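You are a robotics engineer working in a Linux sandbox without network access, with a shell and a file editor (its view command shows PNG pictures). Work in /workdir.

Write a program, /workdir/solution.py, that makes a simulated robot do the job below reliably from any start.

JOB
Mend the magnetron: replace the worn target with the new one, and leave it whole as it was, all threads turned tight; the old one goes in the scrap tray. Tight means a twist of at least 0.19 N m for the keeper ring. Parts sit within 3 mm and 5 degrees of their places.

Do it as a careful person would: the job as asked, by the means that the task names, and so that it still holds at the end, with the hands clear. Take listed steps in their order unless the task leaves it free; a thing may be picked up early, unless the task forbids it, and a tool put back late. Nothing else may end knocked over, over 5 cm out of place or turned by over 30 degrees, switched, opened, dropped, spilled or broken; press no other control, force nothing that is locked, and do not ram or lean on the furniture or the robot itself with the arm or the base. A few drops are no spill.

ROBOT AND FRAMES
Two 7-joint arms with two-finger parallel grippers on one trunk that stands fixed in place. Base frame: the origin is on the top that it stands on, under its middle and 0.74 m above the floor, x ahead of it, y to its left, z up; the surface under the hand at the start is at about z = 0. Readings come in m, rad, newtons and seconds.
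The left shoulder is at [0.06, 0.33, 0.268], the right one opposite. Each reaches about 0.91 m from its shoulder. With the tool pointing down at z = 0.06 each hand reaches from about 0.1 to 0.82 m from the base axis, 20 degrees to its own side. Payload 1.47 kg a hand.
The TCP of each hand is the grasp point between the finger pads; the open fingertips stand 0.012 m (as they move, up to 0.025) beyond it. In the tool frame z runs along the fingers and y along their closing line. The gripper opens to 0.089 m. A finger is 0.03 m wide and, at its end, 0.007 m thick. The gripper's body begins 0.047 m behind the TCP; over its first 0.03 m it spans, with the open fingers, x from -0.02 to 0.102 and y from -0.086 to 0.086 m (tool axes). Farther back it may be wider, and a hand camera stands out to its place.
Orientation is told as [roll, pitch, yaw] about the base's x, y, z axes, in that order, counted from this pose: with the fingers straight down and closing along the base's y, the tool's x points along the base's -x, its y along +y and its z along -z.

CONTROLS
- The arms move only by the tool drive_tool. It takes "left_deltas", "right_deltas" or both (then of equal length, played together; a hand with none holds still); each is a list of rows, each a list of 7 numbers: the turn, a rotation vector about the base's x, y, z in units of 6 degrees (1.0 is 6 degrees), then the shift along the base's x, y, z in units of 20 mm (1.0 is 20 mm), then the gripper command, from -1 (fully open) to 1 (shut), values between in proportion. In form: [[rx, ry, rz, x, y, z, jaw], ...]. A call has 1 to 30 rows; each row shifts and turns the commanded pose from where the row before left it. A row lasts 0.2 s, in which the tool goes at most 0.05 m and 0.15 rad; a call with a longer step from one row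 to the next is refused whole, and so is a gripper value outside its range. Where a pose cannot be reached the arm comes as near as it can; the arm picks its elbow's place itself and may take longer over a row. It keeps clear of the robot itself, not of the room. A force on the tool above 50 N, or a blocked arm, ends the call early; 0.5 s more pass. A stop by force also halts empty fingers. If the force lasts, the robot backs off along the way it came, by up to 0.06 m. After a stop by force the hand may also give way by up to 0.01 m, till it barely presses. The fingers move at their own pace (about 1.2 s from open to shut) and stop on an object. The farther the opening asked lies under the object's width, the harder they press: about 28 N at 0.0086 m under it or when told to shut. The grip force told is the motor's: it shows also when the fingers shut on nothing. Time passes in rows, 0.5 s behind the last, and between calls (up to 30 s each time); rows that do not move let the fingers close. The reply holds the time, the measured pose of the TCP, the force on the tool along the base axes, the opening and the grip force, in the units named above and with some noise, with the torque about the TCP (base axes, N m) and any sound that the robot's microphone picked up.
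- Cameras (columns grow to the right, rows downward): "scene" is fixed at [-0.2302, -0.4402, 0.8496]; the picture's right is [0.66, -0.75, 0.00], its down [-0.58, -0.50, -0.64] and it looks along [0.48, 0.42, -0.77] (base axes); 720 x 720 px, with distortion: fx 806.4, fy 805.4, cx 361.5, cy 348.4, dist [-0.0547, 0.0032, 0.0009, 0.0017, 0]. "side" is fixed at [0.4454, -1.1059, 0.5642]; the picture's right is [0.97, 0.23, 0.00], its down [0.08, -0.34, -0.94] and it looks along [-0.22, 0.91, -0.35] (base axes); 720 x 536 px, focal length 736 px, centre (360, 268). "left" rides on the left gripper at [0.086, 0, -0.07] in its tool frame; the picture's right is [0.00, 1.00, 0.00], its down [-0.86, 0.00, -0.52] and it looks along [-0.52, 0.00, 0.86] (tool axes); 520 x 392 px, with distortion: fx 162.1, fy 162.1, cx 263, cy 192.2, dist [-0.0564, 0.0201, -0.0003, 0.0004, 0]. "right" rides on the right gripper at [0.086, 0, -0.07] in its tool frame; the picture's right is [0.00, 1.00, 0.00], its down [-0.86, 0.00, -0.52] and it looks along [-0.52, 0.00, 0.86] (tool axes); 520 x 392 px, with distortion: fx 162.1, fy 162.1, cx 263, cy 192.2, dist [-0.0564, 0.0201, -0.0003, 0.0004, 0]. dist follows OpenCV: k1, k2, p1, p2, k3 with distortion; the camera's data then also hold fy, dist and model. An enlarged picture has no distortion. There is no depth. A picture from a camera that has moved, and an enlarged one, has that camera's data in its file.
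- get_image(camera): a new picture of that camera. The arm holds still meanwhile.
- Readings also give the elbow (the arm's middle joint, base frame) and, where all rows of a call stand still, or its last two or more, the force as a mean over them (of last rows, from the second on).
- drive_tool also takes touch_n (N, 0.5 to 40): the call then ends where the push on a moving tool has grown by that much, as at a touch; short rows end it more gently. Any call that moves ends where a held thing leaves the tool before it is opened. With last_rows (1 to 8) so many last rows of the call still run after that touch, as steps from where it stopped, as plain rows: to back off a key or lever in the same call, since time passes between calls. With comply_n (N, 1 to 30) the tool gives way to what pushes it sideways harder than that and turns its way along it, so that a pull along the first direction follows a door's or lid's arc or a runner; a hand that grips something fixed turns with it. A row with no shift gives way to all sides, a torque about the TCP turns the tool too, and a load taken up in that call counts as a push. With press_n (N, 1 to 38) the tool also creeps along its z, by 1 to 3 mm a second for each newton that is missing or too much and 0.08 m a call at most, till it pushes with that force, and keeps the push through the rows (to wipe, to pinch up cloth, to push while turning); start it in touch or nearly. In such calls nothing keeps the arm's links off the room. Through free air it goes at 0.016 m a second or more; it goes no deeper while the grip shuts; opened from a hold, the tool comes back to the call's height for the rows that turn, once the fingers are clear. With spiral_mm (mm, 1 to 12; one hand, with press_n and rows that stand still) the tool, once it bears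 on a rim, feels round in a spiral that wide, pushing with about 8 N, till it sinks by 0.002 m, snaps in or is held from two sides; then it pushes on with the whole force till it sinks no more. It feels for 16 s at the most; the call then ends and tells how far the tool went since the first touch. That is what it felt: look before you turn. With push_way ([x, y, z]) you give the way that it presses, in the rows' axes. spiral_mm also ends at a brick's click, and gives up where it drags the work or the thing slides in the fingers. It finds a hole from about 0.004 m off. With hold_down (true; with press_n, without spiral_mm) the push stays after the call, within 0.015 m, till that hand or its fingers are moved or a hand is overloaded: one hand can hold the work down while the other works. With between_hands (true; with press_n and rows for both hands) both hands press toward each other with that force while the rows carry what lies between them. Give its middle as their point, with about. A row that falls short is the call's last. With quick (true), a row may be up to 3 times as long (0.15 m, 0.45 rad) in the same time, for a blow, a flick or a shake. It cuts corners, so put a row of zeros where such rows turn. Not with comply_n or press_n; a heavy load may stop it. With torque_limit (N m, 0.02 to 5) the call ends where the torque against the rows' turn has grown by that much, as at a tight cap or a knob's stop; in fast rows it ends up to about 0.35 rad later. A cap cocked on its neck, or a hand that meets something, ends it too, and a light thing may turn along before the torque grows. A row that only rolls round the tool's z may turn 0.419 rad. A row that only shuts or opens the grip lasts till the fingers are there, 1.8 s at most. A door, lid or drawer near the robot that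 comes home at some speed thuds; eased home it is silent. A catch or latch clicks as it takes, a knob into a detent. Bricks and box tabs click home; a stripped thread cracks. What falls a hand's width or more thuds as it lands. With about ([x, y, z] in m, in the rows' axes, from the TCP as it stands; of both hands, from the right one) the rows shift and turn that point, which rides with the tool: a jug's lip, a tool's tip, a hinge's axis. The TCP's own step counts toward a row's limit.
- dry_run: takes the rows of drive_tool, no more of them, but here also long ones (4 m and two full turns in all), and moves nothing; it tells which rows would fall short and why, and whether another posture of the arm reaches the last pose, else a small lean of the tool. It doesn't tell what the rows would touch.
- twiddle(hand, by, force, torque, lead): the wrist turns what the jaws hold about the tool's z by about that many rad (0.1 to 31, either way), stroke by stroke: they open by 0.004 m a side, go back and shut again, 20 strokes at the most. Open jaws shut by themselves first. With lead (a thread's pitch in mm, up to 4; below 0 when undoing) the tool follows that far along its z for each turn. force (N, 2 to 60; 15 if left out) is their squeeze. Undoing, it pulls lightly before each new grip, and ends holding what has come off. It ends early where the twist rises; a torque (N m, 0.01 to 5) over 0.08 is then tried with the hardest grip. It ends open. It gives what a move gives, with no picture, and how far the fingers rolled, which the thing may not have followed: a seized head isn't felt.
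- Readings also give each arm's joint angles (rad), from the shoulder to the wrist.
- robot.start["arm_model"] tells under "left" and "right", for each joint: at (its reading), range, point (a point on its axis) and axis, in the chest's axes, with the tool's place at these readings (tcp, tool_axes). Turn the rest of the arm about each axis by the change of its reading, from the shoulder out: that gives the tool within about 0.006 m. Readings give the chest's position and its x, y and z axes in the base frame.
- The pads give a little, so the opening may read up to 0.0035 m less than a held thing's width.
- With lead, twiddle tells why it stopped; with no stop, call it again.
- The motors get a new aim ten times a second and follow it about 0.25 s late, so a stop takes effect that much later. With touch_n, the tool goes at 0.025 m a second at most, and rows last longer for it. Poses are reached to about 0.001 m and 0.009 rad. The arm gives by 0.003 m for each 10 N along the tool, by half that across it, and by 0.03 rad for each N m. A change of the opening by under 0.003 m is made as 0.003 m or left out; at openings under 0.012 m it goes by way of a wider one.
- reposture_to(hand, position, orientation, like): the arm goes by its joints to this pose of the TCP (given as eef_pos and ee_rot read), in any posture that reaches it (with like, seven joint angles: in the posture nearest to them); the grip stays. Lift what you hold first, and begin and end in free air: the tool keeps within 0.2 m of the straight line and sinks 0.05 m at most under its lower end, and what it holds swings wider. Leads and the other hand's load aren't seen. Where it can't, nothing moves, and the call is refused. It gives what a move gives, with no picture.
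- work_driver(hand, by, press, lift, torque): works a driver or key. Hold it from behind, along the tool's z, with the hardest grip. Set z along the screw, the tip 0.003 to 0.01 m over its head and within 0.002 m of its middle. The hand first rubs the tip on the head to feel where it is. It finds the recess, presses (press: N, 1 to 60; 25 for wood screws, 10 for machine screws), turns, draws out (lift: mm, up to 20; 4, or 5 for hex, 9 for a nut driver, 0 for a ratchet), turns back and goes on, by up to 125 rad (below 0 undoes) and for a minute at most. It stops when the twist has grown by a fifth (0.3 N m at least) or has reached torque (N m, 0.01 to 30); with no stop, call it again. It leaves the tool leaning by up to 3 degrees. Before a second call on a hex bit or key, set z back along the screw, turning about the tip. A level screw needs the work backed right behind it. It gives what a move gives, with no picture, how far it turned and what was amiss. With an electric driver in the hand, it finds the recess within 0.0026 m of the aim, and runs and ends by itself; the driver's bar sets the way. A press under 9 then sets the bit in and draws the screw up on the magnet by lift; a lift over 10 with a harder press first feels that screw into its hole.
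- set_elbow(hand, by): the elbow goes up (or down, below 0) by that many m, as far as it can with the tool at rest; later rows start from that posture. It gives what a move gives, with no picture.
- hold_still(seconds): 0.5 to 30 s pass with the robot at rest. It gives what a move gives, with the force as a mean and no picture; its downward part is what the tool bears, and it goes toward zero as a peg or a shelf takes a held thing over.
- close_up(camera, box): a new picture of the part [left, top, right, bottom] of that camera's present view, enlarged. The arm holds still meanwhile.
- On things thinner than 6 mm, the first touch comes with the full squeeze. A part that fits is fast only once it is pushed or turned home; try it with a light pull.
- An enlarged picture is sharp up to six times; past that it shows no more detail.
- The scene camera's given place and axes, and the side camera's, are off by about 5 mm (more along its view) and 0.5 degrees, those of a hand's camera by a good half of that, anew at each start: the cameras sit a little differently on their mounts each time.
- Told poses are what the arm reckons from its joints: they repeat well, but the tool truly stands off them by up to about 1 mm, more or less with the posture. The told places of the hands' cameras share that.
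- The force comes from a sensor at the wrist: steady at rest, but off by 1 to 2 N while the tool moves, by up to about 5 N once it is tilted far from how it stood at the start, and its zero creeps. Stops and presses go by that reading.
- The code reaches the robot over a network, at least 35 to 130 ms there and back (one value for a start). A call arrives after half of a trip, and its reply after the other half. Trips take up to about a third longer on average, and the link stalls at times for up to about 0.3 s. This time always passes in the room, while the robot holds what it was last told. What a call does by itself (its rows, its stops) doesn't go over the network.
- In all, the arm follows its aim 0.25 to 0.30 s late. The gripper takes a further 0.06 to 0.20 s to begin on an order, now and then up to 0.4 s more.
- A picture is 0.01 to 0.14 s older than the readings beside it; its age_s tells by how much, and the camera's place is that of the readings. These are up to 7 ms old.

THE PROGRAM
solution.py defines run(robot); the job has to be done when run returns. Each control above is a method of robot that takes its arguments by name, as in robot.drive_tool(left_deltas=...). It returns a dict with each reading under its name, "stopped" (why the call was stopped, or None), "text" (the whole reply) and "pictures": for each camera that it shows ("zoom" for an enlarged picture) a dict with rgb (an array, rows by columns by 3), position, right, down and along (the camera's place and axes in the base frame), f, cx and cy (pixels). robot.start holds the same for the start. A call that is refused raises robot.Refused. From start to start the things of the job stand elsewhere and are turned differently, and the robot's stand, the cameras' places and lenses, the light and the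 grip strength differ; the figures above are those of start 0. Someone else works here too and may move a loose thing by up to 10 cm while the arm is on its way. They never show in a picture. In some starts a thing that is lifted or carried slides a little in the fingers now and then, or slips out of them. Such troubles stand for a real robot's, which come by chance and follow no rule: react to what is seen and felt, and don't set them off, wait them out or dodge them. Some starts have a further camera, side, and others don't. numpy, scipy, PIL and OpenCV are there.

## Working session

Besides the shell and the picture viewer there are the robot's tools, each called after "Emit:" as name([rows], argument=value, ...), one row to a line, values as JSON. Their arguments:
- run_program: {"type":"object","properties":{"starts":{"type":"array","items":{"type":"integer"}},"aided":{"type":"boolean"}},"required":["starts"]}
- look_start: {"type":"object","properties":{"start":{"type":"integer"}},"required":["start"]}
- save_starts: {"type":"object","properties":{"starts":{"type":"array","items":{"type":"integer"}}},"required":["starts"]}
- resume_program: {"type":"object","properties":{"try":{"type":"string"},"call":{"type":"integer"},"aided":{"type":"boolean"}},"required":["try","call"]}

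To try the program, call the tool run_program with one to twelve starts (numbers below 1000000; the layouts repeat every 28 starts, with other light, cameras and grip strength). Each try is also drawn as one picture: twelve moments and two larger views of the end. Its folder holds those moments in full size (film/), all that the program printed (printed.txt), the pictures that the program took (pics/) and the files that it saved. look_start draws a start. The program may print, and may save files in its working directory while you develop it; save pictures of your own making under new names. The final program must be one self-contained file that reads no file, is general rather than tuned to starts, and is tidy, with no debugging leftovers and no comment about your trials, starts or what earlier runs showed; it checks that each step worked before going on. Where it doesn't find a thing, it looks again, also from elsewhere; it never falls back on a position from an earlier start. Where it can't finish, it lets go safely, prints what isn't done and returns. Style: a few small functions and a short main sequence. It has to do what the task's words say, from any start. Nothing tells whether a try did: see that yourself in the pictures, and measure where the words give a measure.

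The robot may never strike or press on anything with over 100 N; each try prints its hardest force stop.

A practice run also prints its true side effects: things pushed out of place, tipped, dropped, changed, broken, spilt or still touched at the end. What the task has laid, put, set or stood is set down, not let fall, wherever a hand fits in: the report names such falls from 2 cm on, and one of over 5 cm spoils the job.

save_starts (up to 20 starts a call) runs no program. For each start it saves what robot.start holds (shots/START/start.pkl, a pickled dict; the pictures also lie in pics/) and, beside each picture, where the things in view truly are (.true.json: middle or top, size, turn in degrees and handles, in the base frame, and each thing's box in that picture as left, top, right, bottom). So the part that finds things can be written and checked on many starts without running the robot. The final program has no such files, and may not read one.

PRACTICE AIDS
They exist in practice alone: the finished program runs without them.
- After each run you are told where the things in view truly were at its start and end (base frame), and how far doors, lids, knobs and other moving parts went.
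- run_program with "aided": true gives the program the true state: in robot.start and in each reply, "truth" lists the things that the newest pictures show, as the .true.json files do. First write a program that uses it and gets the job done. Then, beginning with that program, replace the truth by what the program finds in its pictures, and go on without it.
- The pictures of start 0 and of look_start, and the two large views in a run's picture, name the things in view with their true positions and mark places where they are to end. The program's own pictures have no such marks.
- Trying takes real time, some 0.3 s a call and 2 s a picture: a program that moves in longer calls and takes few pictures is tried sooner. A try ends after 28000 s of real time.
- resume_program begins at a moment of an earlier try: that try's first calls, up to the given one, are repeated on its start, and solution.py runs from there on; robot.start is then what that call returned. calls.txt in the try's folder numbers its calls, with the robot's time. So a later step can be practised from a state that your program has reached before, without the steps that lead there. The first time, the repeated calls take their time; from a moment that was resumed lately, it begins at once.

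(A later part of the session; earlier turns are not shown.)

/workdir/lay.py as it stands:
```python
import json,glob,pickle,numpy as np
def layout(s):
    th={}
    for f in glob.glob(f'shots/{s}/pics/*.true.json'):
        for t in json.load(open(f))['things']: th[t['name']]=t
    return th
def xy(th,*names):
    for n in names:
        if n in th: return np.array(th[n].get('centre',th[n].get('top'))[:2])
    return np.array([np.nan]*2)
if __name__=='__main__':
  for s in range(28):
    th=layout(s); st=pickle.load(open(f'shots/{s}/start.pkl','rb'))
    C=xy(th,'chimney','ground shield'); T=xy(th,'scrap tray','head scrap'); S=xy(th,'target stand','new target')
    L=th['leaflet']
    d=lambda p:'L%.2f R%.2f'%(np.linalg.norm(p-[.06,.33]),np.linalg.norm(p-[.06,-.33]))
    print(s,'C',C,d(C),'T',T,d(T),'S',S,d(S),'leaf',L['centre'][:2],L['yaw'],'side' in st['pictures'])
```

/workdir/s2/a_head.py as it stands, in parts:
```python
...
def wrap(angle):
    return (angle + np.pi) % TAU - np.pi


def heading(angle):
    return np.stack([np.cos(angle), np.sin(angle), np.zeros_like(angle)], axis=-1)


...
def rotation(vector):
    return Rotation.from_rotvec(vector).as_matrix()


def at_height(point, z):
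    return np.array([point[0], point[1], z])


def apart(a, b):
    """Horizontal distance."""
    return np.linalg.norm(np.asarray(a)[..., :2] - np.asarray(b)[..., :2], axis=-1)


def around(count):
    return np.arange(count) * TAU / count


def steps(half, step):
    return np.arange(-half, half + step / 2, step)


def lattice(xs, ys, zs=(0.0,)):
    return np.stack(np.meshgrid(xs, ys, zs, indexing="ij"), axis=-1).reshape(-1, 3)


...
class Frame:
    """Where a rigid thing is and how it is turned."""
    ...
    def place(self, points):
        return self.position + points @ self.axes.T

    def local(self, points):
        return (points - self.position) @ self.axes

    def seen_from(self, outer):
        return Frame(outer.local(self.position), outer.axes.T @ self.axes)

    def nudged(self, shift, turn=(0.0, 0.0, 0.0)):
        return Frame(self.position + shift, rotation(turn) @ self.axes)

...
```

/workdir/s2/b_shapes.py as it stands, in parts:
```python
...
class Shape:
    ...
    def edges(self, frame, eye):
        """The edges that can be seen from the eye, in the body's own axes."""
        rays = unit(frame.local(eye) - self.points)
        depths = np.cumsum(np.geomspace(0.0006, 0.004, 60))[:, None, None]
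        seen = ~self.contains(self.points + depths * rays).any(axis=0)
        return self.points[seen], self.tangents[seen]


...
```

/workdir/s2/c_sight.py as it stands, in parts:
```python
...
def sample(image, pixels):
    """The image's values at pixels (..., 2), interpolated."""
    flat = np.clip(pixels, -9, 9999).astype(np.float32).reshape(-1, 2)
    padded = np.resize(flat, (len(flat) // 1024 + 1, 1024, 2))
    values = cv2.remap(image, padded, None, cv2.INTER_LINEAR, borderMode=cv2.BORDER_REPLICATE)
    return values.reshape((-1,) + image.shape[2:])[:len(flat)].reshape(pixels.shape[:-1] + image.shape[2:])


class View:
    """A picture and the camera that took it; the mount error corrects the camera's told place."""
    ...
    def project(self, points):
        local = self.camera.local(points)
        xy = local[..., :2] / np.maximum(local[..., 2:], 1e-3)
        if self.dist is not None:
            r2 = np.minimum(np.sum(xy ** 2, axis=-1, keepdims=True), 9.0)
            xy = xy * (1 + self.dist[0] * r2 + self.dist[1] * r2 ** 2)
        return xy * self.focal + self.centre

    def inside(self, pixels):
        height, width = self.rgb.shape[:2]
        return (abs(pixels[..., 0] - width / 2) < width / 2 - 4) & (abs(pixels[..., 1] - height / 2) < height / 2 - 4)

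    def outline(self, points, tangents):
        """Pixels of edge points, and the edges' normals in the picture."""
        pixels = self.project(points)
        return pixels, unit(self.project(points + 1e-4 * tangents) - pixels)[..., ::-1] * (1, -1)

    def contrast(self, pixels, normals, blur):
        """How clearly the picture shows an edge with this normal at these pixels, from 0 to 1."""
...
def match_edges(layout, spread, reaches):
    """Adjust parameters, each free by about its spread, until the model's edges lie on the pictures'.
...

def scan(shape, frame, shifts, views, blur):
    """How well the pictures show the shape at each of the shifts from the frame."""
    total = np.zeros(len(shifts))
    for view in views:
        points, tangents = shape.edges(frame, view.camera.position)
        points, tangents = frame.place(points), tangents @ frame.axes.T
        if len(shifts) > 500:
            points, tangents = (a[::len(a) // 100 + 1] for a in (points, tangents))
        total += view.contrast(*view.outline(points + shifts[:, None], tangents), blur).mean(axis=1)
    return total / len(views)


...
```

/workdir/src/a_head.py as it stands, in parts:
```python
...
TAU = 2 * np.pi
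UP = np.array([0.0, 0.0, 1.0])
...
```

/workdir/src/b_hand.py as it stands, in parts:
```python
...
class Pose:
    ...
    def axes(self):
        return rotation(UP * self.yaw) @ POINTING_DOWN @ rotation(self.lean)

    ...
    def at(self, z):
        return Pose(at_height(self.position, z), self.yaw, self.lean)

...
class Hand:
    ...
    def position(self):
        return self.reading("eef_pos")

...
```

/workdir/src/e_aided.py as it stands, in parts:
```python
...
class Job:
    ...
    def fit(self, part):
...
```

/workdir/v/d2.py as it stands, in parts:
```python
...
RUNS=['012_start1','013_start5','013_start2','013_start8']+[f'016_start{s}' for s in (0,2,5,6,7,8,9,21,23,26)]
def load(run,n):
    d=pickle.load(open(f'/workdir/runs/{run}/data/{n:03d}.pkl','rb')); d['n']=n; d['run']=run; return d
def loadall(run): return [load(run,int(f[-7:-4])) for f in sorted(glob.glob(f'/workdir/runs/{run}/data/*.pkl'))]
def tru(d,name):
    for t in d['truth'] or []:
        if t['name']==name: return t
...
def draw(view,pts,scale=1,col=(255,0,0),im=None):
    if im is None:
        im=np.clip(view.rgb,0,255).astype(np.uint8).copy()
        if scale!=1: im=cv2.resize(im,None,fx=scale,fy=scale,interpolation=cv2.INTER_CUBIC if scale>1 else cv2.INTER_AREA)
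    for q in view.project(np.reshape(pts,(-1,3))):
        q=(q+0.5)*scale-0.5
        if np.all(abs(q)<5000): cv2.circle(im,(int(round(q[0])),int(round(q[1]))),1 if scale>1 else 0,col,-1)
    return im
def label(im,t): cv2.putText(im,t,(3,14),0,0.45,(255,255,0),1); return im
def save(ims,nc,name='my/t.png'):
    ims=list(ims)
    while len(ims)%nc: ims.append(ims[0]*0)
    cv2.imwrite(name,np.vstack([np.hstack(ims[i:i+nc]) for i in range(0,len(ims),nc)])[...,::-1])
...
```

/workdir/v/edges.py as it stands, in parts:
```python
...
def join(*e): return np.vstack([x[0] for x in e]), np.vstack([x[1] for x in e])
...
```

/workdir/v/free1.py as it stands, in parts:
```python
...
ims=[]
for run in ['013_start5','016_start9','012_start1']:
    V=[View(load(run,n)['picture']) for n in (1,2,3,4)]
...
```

View /workdir/my/t.png

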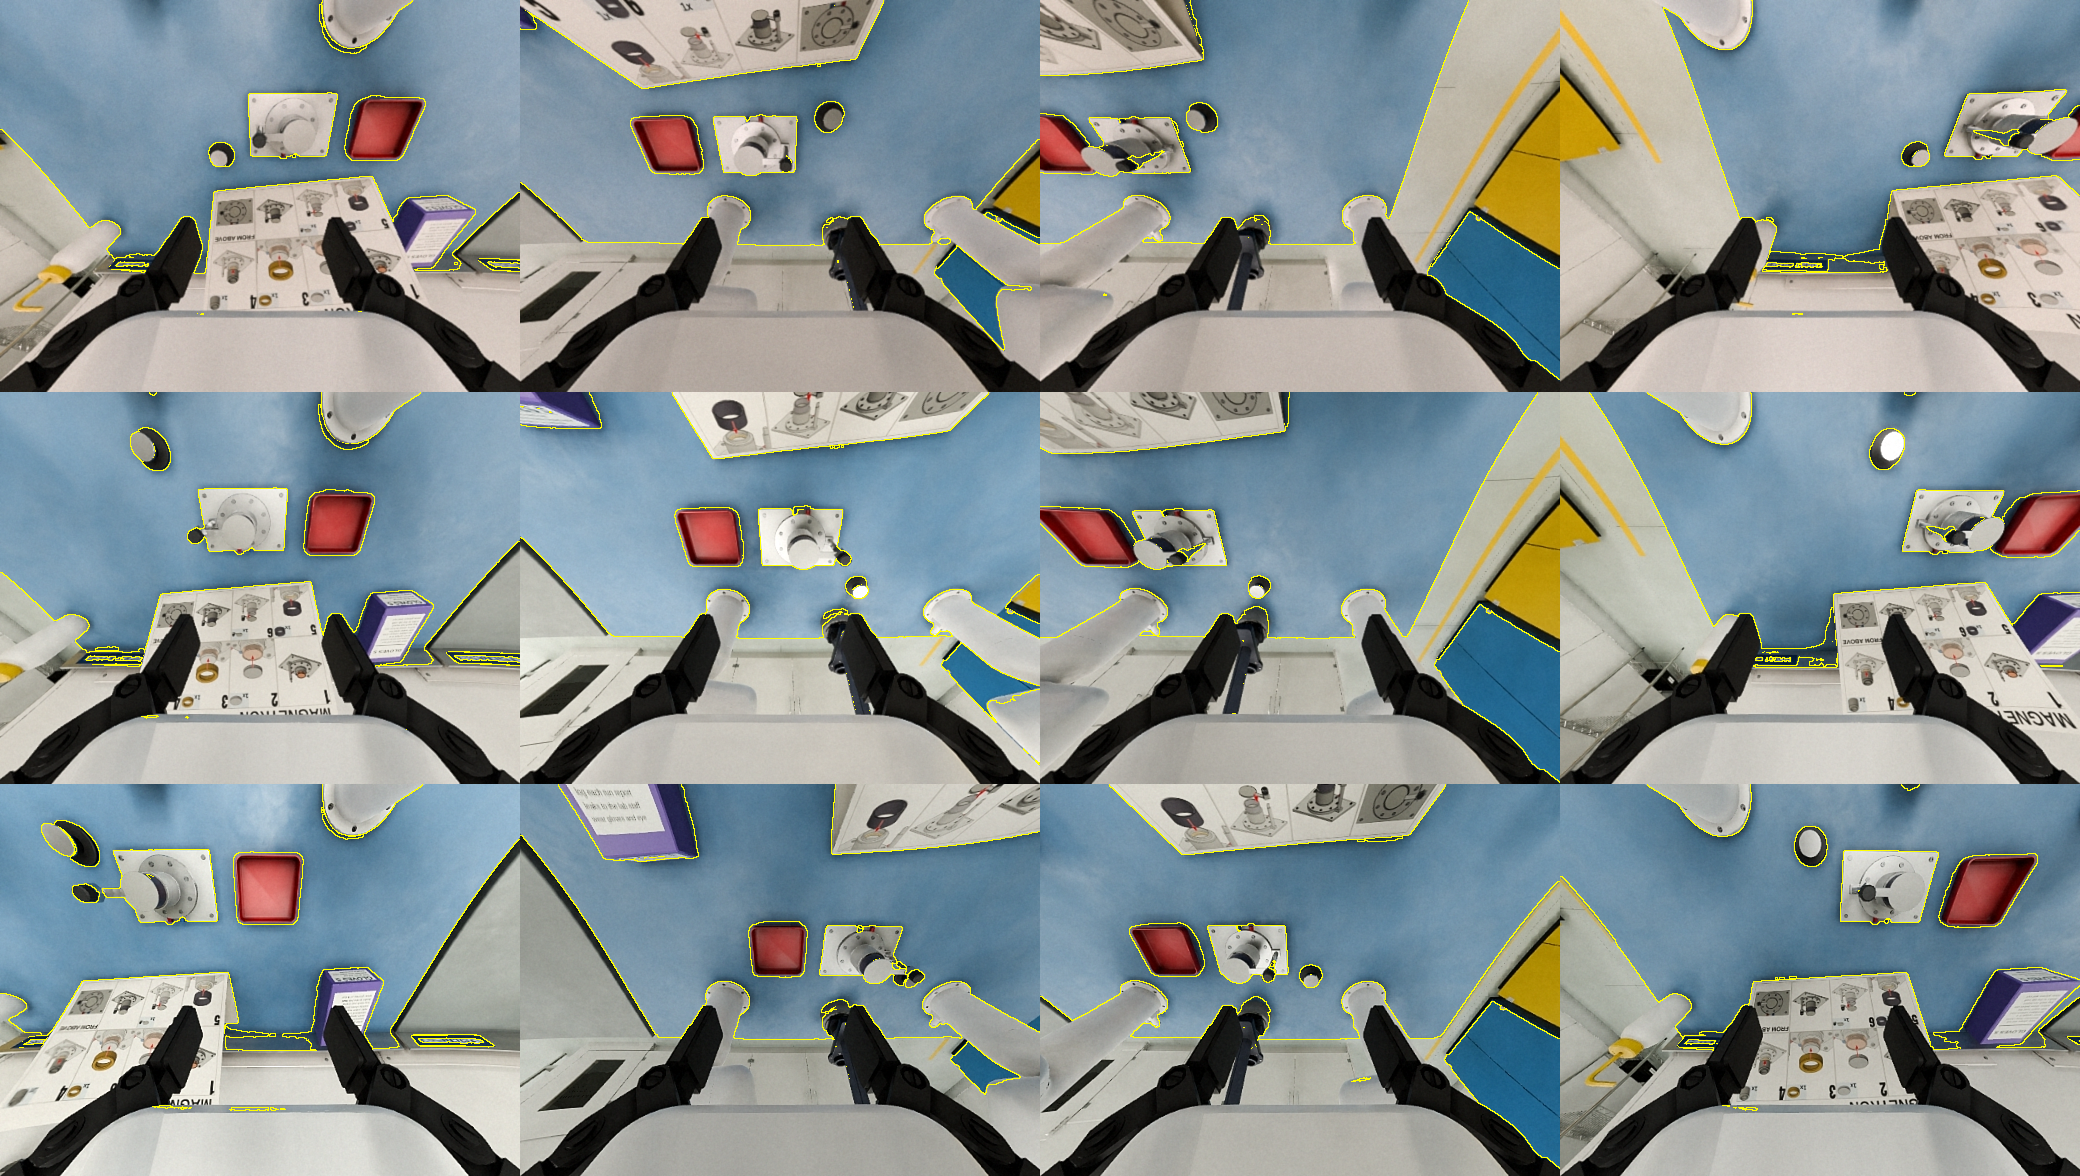

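```bash
cd /workdir && python - <<'E'
s=open('s2/c_sight.py').read()
i=s.index('def scan(')
s=s[:i]+'''def scan(shape, frame, shifts, views, step):
    """How well the two best pictures show the shape at each of the shifts, which lie a step apart."""
    middle = frame.nudged(shifts.mean(axis=0))
    scores = []
    for view in views:
        points, tangents = (a[::len(a) // 100 + 1] for a in shape.edges(middle, view.camera.position))
        pixels, normals = view.outline(frame.place(points) + shifts[:, None], tangents @ frame.axes.T)
        blur = 0.5 * step * view.focal[0] / np.linalg.norm(middle.position - view.camera.position)
        scores.append(view.contrast(pixels, normals, max(1.0, round(2 * blur) / 2)).mean(axis=1))
    return np.sort(scores, axis=0)[-2:].mean(axis=0)


def refine(shape, frame, views, spread, reaches=(6, 4, 3, 2.5)):
    """The shape's exact frame, given a near one, and the share of its edges that were found."""
    seen = [(view, *shape.edges(frame, view.camera.position)) for view in views]

    def layout(step):
        moved = frame.nudged(step[:3], step[3:])
        return [(view, moved.place(points), tangents @ moved.axes.T) for view, points, tangents in seen]

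    step, support = match_edges(layout, np.array(spread), reaches)
    return frame.nudged(step[:3], step[3:]), support


def measure(thing, guess, views):
    """The thing's frame near the guess, and the share of its edges that were found.

    A tilt away from the guess is only believed if it is distinct.
    """
    shifts = lattice(steps(0.005, 0.001), steps(0.005, 0.001), steps(0.006, 0.0015) - 0.003)
    scores = scan(thing.shape, guess, shifts, views, 0.001) - 4 * np.linalg.norm(shifts, axis=1)
    turn = 0.0 if thing.round else 0.03
    frame, support = refine(thing.shape, guess.nudged(shifts[np.argmax(scores)]), views, [0.002] * 3 + [0, 0, turn])
    tilted, more = refine(thing.shape, frame, views, [0.002] * 3 + [0.06, 0.06, turn], (10, 8, 6, 4, 3, 2.5))
    return (tilted, more) if tilted.seen_from(frame).tilt > 0.035 and more > support + 0.04 else (frame, support)


'''
open('s2/c_sight.py','w').write(s)
E
cat > s2/d_things.py <<'E'
# ----------------------------------------------------------------------- things

def attitudes(tilts=(), turns=(0.0,)):
    """Ways in which a thing may lie: upright at each turn, and tilted toward eight sides."""
    return ([rotation(UP * turn) for turn in turns]
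            + [rotation(tilt * heading(side)) for tilt in tilts for side in around(8 if tilt < 3 else 1)])


@dataclass(eq=False)
class Thing:
    name: str
    shape: Shape
    attitudes: list
    round: bool = True
    frame: Frame = None     # where it is, as last seen

    @cached_property
    def middle(self):
        return (self.shape.points.min(axis=0) + self.shape.points.max(axis=0)) / 2

    @cached_property
    def radius(self):
        return np.linalg.norm(self.shape.points - self.middle, axis=1).max()


@dataclass(eq=False)
class Part(Thing):
    seat: Frame = None      # its place, seen from the magnetron
    width: float = 0.0      # between the fingers
    reach: float = 0.006    # how far the fingertips go past half its height
    depth: float = 0.0      # how far it rises to come out of its seat
    either_way_up: bool = False
    grip_side: float = None


def make_parts():
    one_sided = attitudes((0.4, 0.8, TAU / 4, TAU / 2 - 0.8, TAU / 2 - 0.4, TAU / 2))
    two_sided = attitudes((0.4, 0.8, TAU / 4))
    return [Part("shutter", SHUTTER, attitudes(turns=around(36)), round=False, width=0.022, reach=-0.003,
                 seat=Frame(POST + 0.101 * UP, rotation(UP * TAU / 4)), depth=0.011),
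            Part("chimney", CHIMNEY, two_sided, seat=Frame(0.075 * UP), width=0.052, depth=0.007, either_way_up=True),
            Part("ground shield", SHIELD, one_sided, seat=Frame(0.032 * UP), width=0.059, reach=0.002, depth=0.038),
            Part("keeper ring", RING, one_sided, seat=Frame(0.0547 * UP), width=0.051, depth=0.011),
            Part("worn target", WORN_TARGET, one_sided, seat=Frame(0.06 * UP), width=0.038, either_way_up=True),
            Part("new target", NEW_TARGET, two_sided, seat=Frame(0.06 * UP), width=0.038, either_way_up=True)]


E
cat > v/meas1.py <<'E'
import os; os.environ['MODS']='a_head b_shapes c_sight d_things'
from d2 import *
import time
from multiprocessing import Pool
CAL=pickle.load(open('v/cal2.pkl','rb'))
PARTS={p.name:p for p in make_parts()}
def tframe(d,name,x):
    t=tru(d,name)
    if not t or t['tilt']>0: return None
    c=np.array(t['centre']); z=t['foot_top_z'][0]; yaw=np.radians(t['yaw'])
    if name=='keeper ring': z=(t['foot_top_z'][0]+t['foot_top_z'][1])/2-0.0075
    if name=='shutter': return Frame(at_height(c+0.041*heading(yaw),z)+x[6:9],rotation(UP*(yaw+np.pi)))
    return Frame(np.array([c[0],c[1],z])+x[6:9])
def job(run):
    rng=np.random.default_rng(1); out=[]; x=CAL[run]
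    for d in loadall(run):
        for name,p in PARTS.items():
            if d['tag'].endswith(name) and d['tag'].split()[0] in ('before','gripped','lifted','over','set','touched','fitted') and d['picture']['f']>300:
                f=tframe(d,name,x); v=View(d['picture'],x[:6])
                if f is None or not v.inside(v.project(f.position)): continue
                g=f.nudged(rng.uniform(-1,1,3)*(0.003,0.003,0.002)+UP*rng.choice([0,0.004]))
                t0=time.time(); m,s=measure(p,g,[v]); t=time.time()-t0
                g=f.nudged(0.022*heading(np.array(rng.uniform(0,TAU)))); m2,s2=measure(p,g,[v])
                out.append((name,run,d['n'],d['tag'],1000*(m.position-f.position),np.degrees(m.tilt),np.degrees(wrap(m.turn-f.turn)),s,s2,t))
    return out
if __name__=='__main__':
    R=sum(Pool(8).map(job,RUNS),[])
    for name in PARTS:
        r=[a for a in R if a[0]==name]; E=np.array([a[4] for a in r]); S=np.array([a[7] for a in r]); S2=np.array([a[8] for a in r])
        print(name,len(r),'mean',E.mean(0).round(2),'sd',E.std(0).round(2),'support',np.percentile(S,[0,5,50]).round(2),'absent',np.percentile(S2,[50,95,100]).round(2),'t',round(np.mean([a[9] for a in r]),2))
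        for a in r:
            if np.abs(a[4]).max()>1.8 or a[5]>0.1 or abs(a[6])>1.5: print('   ',a[1:4],a[4].round(1),round(a[5],1),round(a[6],1),round(a[7],2))
E
nproc; OMP_NUM_THREADS=1 python v/meas1.py
```

```text
2
shutter 84 mean [ 0.09  0.67 -0.22] sd [0.56 0.48 0.52] support [0.54 0.58 0.64] absent [0.2  0.38 0.45] t 0.26
    ('013_start5', 12, 'set down shutter') [ 1.   1.8 -0.5] 0.0 0.3 0.64
chimney 88 mean [-0.02 -0.03  0.12] sd [0.49 0.45 0.46] support [0.59 0.71 0.8 ] absent [0.14 0.28 0.31] t 0.3
ground shield 116 mean [ 0.03 -0.07  0.06] sd [0.49 0.39 0.52] support [0.7  0.75 0.87] absent [0.15 0.22 0.3 ] t 0.31
    ('013_start2', 22, 'set down ground shield') [-1.8 -0.1 -0.9] 0.0 0.0 0.76
keeper ring 114 mean [-0.02 -0.04 -0.02] sd [0.52 0.41 0.52] support [0.18 0.62 0.8 ] absent [0.15 0.26 0.3 ] t 0.33
worn target 62 mean [-0.24 -0.09  0.11] sd [0.57 0.43 0.63] support [0.69 0.74 0.88] absent [0.16 0.24 0.31] t 0.32
    ('013_start2', 33, 'set down worn target') [-1.8  0.3 -0.9] 0.0 0.0 0.74
new target 37 mean [ 0.02 -0.05  0.14] sd [0.52 0.72 0.61] support [0.48 0.59 0.75] absent [0.29 0.52 0.55] t 0.29
    ('012_start1', 42, 'over seat new target') [-0.6  2.  -0.2] 0.0 0.0 0.65
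    ('016_start0', 48, 'over seat new target') [-1.2  2.  -1.3] 0.0 0.0 0.61
```

```bash
cd /workdir && cat > v/meas2.py <<'E'
from meas1 import *
ims=[]
for run,n,name,off in (('012_start1',42,'new target',0),('016_start0',48,'new target',0),('016_start9',37,'new target',0),('016_start9',40,'new target',0),('016_start9',34,'new target',0),('016_start9',35,'new target',0)):
    d=load(run,n); x=CAL[run]; f=tframe(d,name,x); v=View(d['picture'],x[:6]); p=PARTS[name]
    m,s=measure(p,f,[v]); print(run,n,(1000*(m.position-f.position)).round(1),s, 1000*Frame(d['position'],d['axes']).local(m.position))
    ims.append(label(draw(v,m.place(p.shape.edges(m,v.camera.position)[0])),f"{d['tag']} {s:.2f}"))
save(ims,3)
E
python v/meas2.py
```

```text
012_start1 42 [0.3 0.1 1.4] 0.7536231884057971 [-0.59725761  0.27414554 24.97852704]
016_start0 48 [-0.2 -0.   0.6] 0.7681159420289855 [ 0.18834522  0.28868462 25.38489011]
016_start9 37 [0.3 0.1 0.1] 0.7246376811594203 [ 0.13200377 -0.44054216 25.28942088]
016_start9 40 [ 0.3 -0.5  0.8] 0.7681159420289855 [ 0.64499504 -0.41967168 50.7034383 ]
016_start9 34 [-0.2  0.2 -0.4] 0.8840579710144928 [ 0.04910323 -0.7010366  56.69694727]
016_start9 35 [ 0.8 -0.4  0.3] 0.7391304347826086 [ 0.14857017 -0.37621163 24.98577574]
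```

View /workdir/my/t.png

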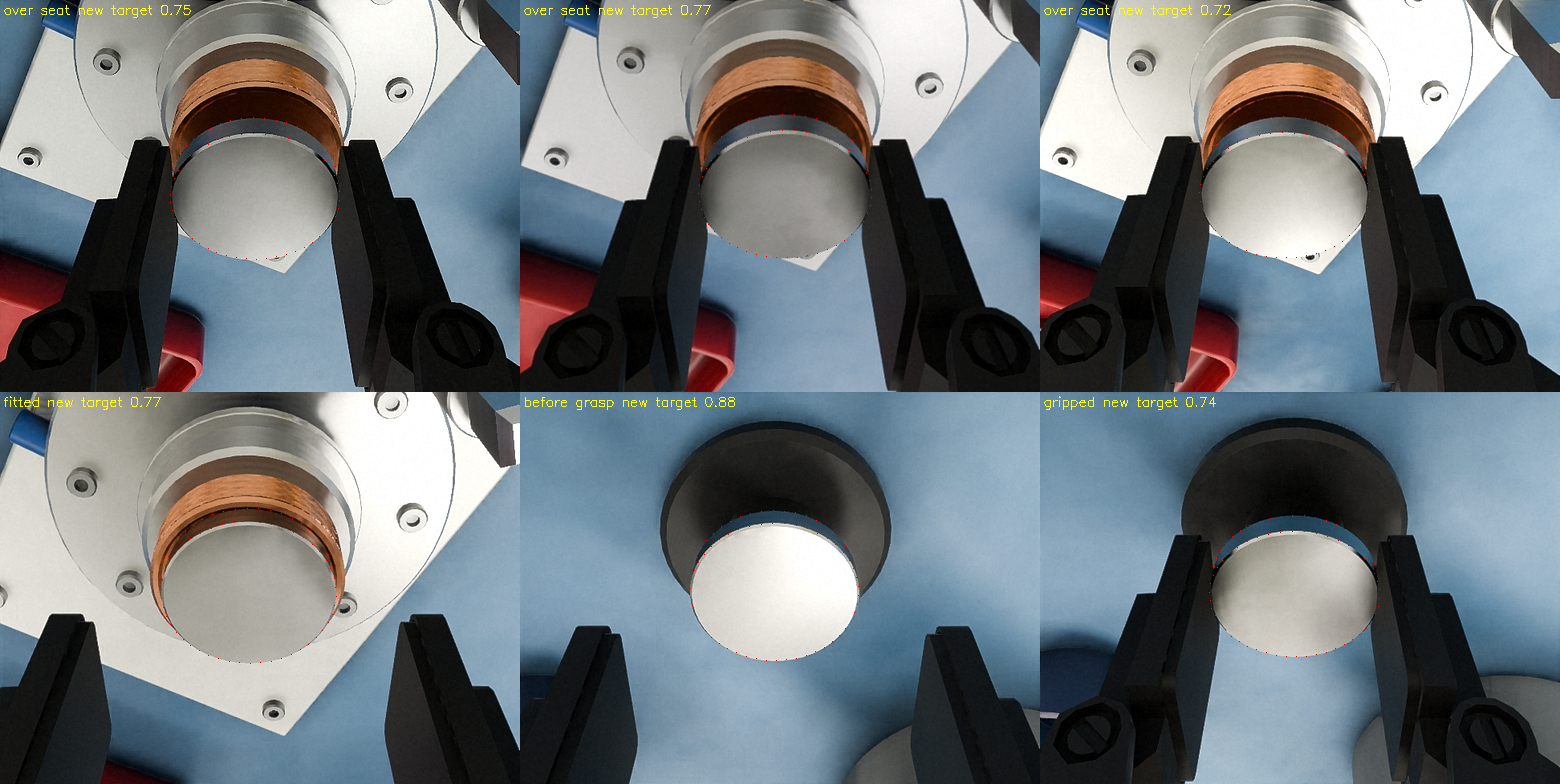

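```bash
cd /workdir && sed -i "s/^'new target':.*/'new target':[(0,0),(19.1,0.2),(19.15,5.3),(18.5,6),(0,6)]}/" v/prof.py && python v/prof.py "new target"
```

```text
new target 37 mean [ 0.13 -0.01 -0.01  0.06  0.06] sd [0.85 0.9  0.09 0.49 0.42]
   [0. 0.] 0.00 0
   [18.98 -0.28] 0.41 19
   [19.12  5.34] 0.42 32
   [18.81  5.95] 0.40 48
   [0. 6.] 0.00 0
```

```bash
cd /workdir && python - <<'E'
s=open('s2/c_sight.py').read()
i=s.index('def measure(')
s=s[:i]+'''def best_few(points, scores, count, distance):
    """Indices of the highest scores whose points lie at least the distance apart."""
    chosen, scores = [], np.array(scores, dtype=float)
    while len(chosen) < count and np.isfinite(scores).any():
        chosen.append(np.argmax(scores))
        scores[np.linalg.norm(points - points[chosen[-1]], axis=1) < distance] = -np.inf
    return chosen


def measure(thing, guess, views):
    """The thing's frame near the guess, and the share of its edges that were found.

    A tilt away from the guess is only believed if it is distinct.
    """
    shifts = lattice(steps(0.005, 0.001), steps(0.005, 0.001), steps(0.006, 0.001) - 0.003)
    scores = scan(thing.shape, guess, shifts, views, 0.001) - 4 * np.linalg.norm(shifts, axis=1)
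    turn = 0.0 if thing.round else 0.03
    frame, support = max((refine(thing.shape, guess.nudged(shifts[k]), views, [0.002] * 3 + [0, 0, turn], (4, 3, 2.5))
                          for k in best_few(shifts, scores, 3, 0.0018)), key=lambda fit: fit[1])
    tilted, more = refine(thing.shape, frame, views, [0.002] * 3 + [0.06, 0.06, turn], (10, 8, 6, 4, 3, 2.5))
    return (tilted, more) if tilted.seen_from(frame).tilt > 0.035 and more > support + 0.04 else (frame, support)


'''
open('s2/c_sight.py','w').write(s)
E
sed -i 's/Pool(8)/Pool(2)/; s/if np.abs(a\[4\]).max()>1.8/if a[7]<0.5 or np.abs(a[4]).max()>1.8/' v/meas1.py; time OMP_NUM_THREADS=1 python v/meas1.py
```

```text
shutter 84 mean [ 0.09  0.67 -0.22] sd [0.57 0.5  0.54] support [0.55 0.58 0.66] absent [0.2  0.43 0.46] t 0.1
    ('013_start5', 12, 'set down shutter') [ 1.   1.8 -0.5] 0.0 0.3 0.64
chimney 88 mean [-0.02 -0.03  0.12] sd [0.49 0.45 0.46] support [0.6 0.7 0.8] absent [0.15 0.29 0.32] t 0.1
ground shield 116 mean [ 0.03 -0.07  0.05] sd [0.49 0.39 0.52] support [0.71 0.76 0.88] absent [0.16 0.23 0.29] t 0.11
    ('013_start2', 22, 'set down ground shield') [-1.8 -0.1 -0.9] 0.0 0.0 0.76
keeper ring 114 mean [-0.02 -0.04 -0.02] sd [0.52 0.42 0.52] support [0.19 0.63 0.8 ] absent [0.16 0.27 0.37] t 0.11
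    ('016_start23', 42, 'before grasp keeper ring') [ 0.1 -1.   0.3] 0.0 0.0 0.19
worn target 62 mean [-0.24 -0.09  0.11] sd [0.57 0.43 0.62] support [0.7  0.74 0.87] absent [0.16 0.24 0.27] t 0.1
new target 37 mean [ 0.12 -0.23  0.28] sd [0.34 0.44 0.54] support [0.65 0.66 0.78] absent [0.27 0.49 0.58] t 0.09
real	0m54.673s
user	1m30.859s
sys	0m2.646s
```

```bash
cd /workdir && cat > s2/e_bench.py <<'E'
# -------------------------------------------------------------------- the bench

CELL = 0.005
CORNER = np.array([-0.05, -0.80])
GRID = lattice(CORNER[0] + CELL * np.arange(150), CORNER[1] + CELL * np.arange(320)).reshape(150, 320, 3)


def on_grid(layer, points):
    """The values of a map of the bench under the points."""
    return sample(layer.astype(np.float32), ((points[..., :2] - CORNER) / CELL)[..., ::-1])


def signed_distance(blocked):
    return CELL * (ndimage.distance_transform_edt(~blocked) - ndimage.distance_transform_edt(blocked))


def bare_top(view):
    """Where a whole picture shows the blue top; the white gripper body tells the colour cast."""
    logs = np.log(cv2.GaussianBlur(view.rgb, (0, 0), 0.8) + 8)
    tints = logs[..., ::2] - logs[..., 1:2]
    red, blue = np.moveaxis(tints - np.median(tints[-40:, 180:340], axis=(0, 1)), -1, 0)
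    bluish = blue - red > 0.2
    if not bluish.any():
        return bluish
    depth, hue, light = (a - np.median(a[bluish]) for a in (np.log(np.maximum(blue - red, 1e-3)),
                                                           np.arctan2(blue, -red), logs[..., 1]))
    patches, _ = ndimage.label(ndimage.binary_opening((depth > -1.2) & (abs(hue) < 0.4) & (light > -0.7), iterations=2))
    return (patches > 0) & (np.bincount(patches.ravel())[patches] > 2000)


def free_cells(views):
    """The cells of the grid that some picture shows bare."""
    free = np.zeros(GRID.shape[:2], bool)
    for view in views:
        pixels, eye = view.project(GRID), view.camera.position
        free |= ((apart(GRID, eye) < 1.6 * eye[2]) & view.inside(pixels)
                 & (sample(bare_top(view).astype(np.float32), pixels) > 0.9))
    return ndimage.binary_closing(ndimage.binary_opening(free))


class Relief:
    """How high the things stand over each millimetre of the bench, with a tight and a roomy margin."""

    def __init__(self, things):
        heights = np.zeros((750, 1600), np.float32)
        for thing in things:
            points = thing.frame.place(thing.shape.skin)
            np.maximum.at(heights, self.cells(points), points[:, 2] + 0.0005)
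        self.tight, self.roomy = (cv2.dilate(heights, cv2.getStructuringElement(cv2.MORPH_ELLIPSE, (size, size)))
                                  for size in (3, 19))

    @staticmethod
    def cells(points):
        index = np.clip(np.round(1000 * (points[..., :2] - CORNER)), 0, (749, 1599)).astype(int)
        return index[..., 0], index[..., 1]

    def gap(self, points, roomy=False):
        """How far a body of points (..., n, 3) can sink before it touches."""
        return np.min(points[..., 2] - (self.roomy if roomy else self.tight)[self.cells(points)], axis=-1)

    @property
    def covered(self):
        return self.tight[self.cells(GRID)] > 0


def likely_frames(thing, views, spots, relief, count=4):
    """The frames in which the pictures best show the thing, at rest with its middle over one of the spots."""
    frames, scores = [], []
    for axes, floor in product(thing.attitudes, thing.floors):
        frame = Frame(-axes @ thing.middle, axes)
        body = frame.place(thing.shape.points[::len(thing.shape.points) // 100 + 1])
        shifts = spots + UP * np.maximum(-relief.gap(body + spots[:, None]), floor - body[:, 2].min())[:, None]
        score = scan(thing.shape, frame, shifts, views, CELL)
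        for k in best_few(spots, score, count, 0.015):
            frames.append(frame.nudged(shifts[k]))
            scores.append(score[k])
    fits = [measure(thing, frames[k], views) for k in np.argsort(scores)[::-1][:6 * count]]
    middles = np.array([frame.place(thing.middle) for frame, _ in fits])
    return [fits[k] for k in best_few(middles, [support for _, support in fits], count, 0.01)]


E
python - <<'E'
s=open('/workdir/s2/d_things.py').read()
s=s.replace("    round: bool = True\n","    round: bool = True\n    floors: tuple = (0.0,)  # the heights on which it may stand\n")
s=s.replace('width=0.038, either_way_up=True)]','width=0.038, either_way_up=True,\n                 floors=(0.0, STAND_HEIGHT))]')
open('/workdir/s2/d_things.py','w').write(s)
E
cat > v/find2.py <<'E'
import os; os.environ['MODS']='a_head b_shapes c_sight d_things e_bench'
from d2 import *
import time
from multiprocessing import Pool
def job(run):
    V=[View(load(run,n)['picture']) for n in (1,2,3,4)]
    L=lay.layout(int(run.split('start')[1])%28)
    free=free_cells(V); inset=-signed_distance(~free)
    mag=Thing('m',WHOLE_MAGNETRON,attitudes(turns=around(36)),round=False); tray=Thing('t',TRAY,attitudes(turns=around(36)[:9]),round=False); new=make_parts()[-1]
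    known=[]; line=run
    for th,ins,tr in ((mag,0.035,lay.xy(L,'chimney')),(tray,0.035,lay.xy(L,'scrap tray','head scrap')),(new,0.005,lay.xy(L,'new target'))):
        t0=time.time(); rel=Relief(known)
        spots=GRID[(apart(GRID,np.array([0.2,0,0]))<0.55)&(inset>ins)&(inset<ins+0.05)&~rel.covered]
        fits=likely_frames(th,V,spots,rel)
        line+=f'\n   {th.name} n={len(spots)} in={inset.ravel()[np.argmin(apart(GRID,tr))]:.3f} '+' '.join(f'[{1000*apart(f.position,tr):.0f}mm z{1000*f.position[2]:.0f} t{np.degrees(f.tilt):.0f} y{np.degrees(f.turn):.0f} s{s:.2f}]' for f,s in fits)+f' {time.time()-t0:.0f}s'
        th.frame=fits[0][0]; known.append(th)
    return line
if __name__=='__main__':
    for l in Pool(2).imap(job,['012_start1','016_start0','016_start5','016_start6','016_start7','016_start9','016_start21','016_start16']): print(l,flush=True)
E
OMP_NUM_THREADS=1 python v/find2.py
```

```text
012_start1
   m n=2819 in=0.060 [1mm z-1 t0 y0 s0.59] [180mm z9 t2 y0 s0.31] [183mm z2 t0 y0 s0.31] [178mm z1 t10 y179 s0.27] 21s
   t n=2566 in=0.067 [3mm z-4 t0 y-0 s0.71] [7mm z6 t0 y0 s0.57] [11mm z-1 t0 y17 s0.29] [201mm z-5 t0 y51 s0.20] 10s
   new target n=4428 in=0.007 [321mm z49 t86 y-24 s0.59] [327mm z14 t86 y-4 s0.58] [334mm z50 t86 y-1 s0.58] [5mm z20 t23 y0 s0.55] 20s
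016_start0
   m n=2996 in=0.055 [2mm z4 t0 y1 s0.49] [181mm z9 t2 y1 s0.32] [175mm z-11 t10 y179 s0.31] [181mm z9 t0 y1 s0.31] 21s
   t n=2745 in=0.060 [3mm z3 t0 y0 s0.75] [3mm z-10 t5 y1 s0.60] [16mm z3 t0 y90 s0.56] [504mm z-14 t16 y25 s0.23] 9s
   new target n=4269 in=0.021 [334mm z8 t87 y-19 s0.60] [362mm z7 t85 y22 s0.60] [331mm z41 t84 y22 s0.52] [422mm z22 t42 y0 s0.47] 20s
016_start5
   m n=3345 in=0.060 [3mm z-1 t0 y1 s0.49] [9mm z1 t0 y0 s0.48] [240mm z-13 t2 y6 s0.31] [32mm z7 t4 y91 s0.31] 21s
   t n=3126 in=0.063 [13mm z-18 t5 y88 s0.47] [4mm z-1 t4 y2 s0.47] [9mm z1 t0 y-0 s0.45] [8mm z-16 t7 y89 s0.44] 9s
   new target n=4792 in=0.022 [24mm z-4 t46 y6 s0.56] [8mm z26 t0 y0 s0.55] [8mm z-7 t0 y0 s0.54] [6mm z25 t5 y-1 s0.50] 28s
016_start6
   m n=3328 in=0.059 [4mm z-3 t0 y-1 s0.59] [10mm z3 t0 y-1 s0.44] [32mm z-4 t0 y90 s0.28] [247mm z9 t0 y80 s0.28] 21s
   t n=3092 in=0.065 [4mm z-2 t2 y0 s0.49] [10mm z4 t5 y-1 s0.49] [377mm z-9 t5 y81 s0.41] [384mm z4 t14 y82 s0.39] 8s
   new target n=4304 in=0.025 [4mm z25 t4 y-1 s0.65] [272mm z24 t90 y0 s0.35] [224mm z13 t46 y0 s0.24] 20s
016_start7
   m n=3109 in=0.060 [4mm z7 t0 y0 s0.51] [12mm z-5 t0 y180 s0.35] [181mm z8 t0 y-180 s0.32] [7mm z5 t0 y-7 s0.28] 24s
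   t n=2863 in=0.060 [6mm z-8 t7 y90 s0.61] [7mm z5 t6 y91 s0.60] [4mm z5 t0 y-0 s0.55] [19mm z5 t0 y0 s0.48] 9s
   new target n=4982 in=0.021 [13mm z12 t23 y0 s0.61] [420mm z4 t93 y-6 s0.56] [390mm z2 t85 y26 s0.54] [447mm z4 t87 y13 s0.50] 25s
016_start9
   m n=2400 in=0.061 [3mm z-1 t0 y-0 s0.50] [298mm z-4 t5 y5 s0.31] [185mm z-9 t3 y-0 s0.28] [180mm z5 t0 y-179 s0.24] 26s
   t n=2172 in=0.065 [4mm z-3 t7 y1 s0.64] [7mm z7 t2 y-0 s0.62] [13mm z-8 t0 y88 s0.48] [5mm z-15 t3 y4 s0.44] 8s
   new target n=3880 in=0.022 [3mm z26 t0 y0 s0.69] [346mm z-3 t43 y-0 s0.54] [336mm z-1 t45 y1 s0.49] [351mm z-1 t46 y0 s0.43] 21s
016_start21
   m n=2607 in=0.060 [5mm z-0 t0 y0 s0.49] [297mm z1 t0 y-179 s0.30] [181mm z1 t8 y3 s0.26] [182mm z-5 t0 y-180 s0.24] 23s
   t n=2383 in=0.060 [4mm z-1 t4 y-0 s0.68] [8mm z-9 t5 y12 s0.35] [203mm z-5 t0 y58 s0.20] [208mm z-8 t0 y55 s0.17] 9s
   new target n=3843 in=0.025 [3mm z26 t0 y0 s0.59] [686mm z51 t53 y-2 s0.56] [378mm z45 t83 y3 s0.50] [399mm z23 t91 y154 s0.49] 20s
016_start16
   m n=4132 in=0.060 [2mm z-4 t0 y1 s0.58] [195mm z-2 t0 y-89 s0.34] [179mm z-3 t0 y-179 s0.29] [526mm z3 t0 y-86 s0.27] 26s
   t n=3879 in=0.060 [2mm z-5 t0 y1 s0.73] [14mm z-3 t7 y1 s0.64] [14mm z11 t3 y1 s0.51] [7mm z5 t0 y4 s0.44] 11s
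   new target n=6655 in=0.029 [2mm z21 t5 y-1 s0.57] [621mm z9 t90 y0 s0.42] [626mm z46 t43 y-1 s0.40] [608mm z47 t90 y0 s0.38] 30s
```

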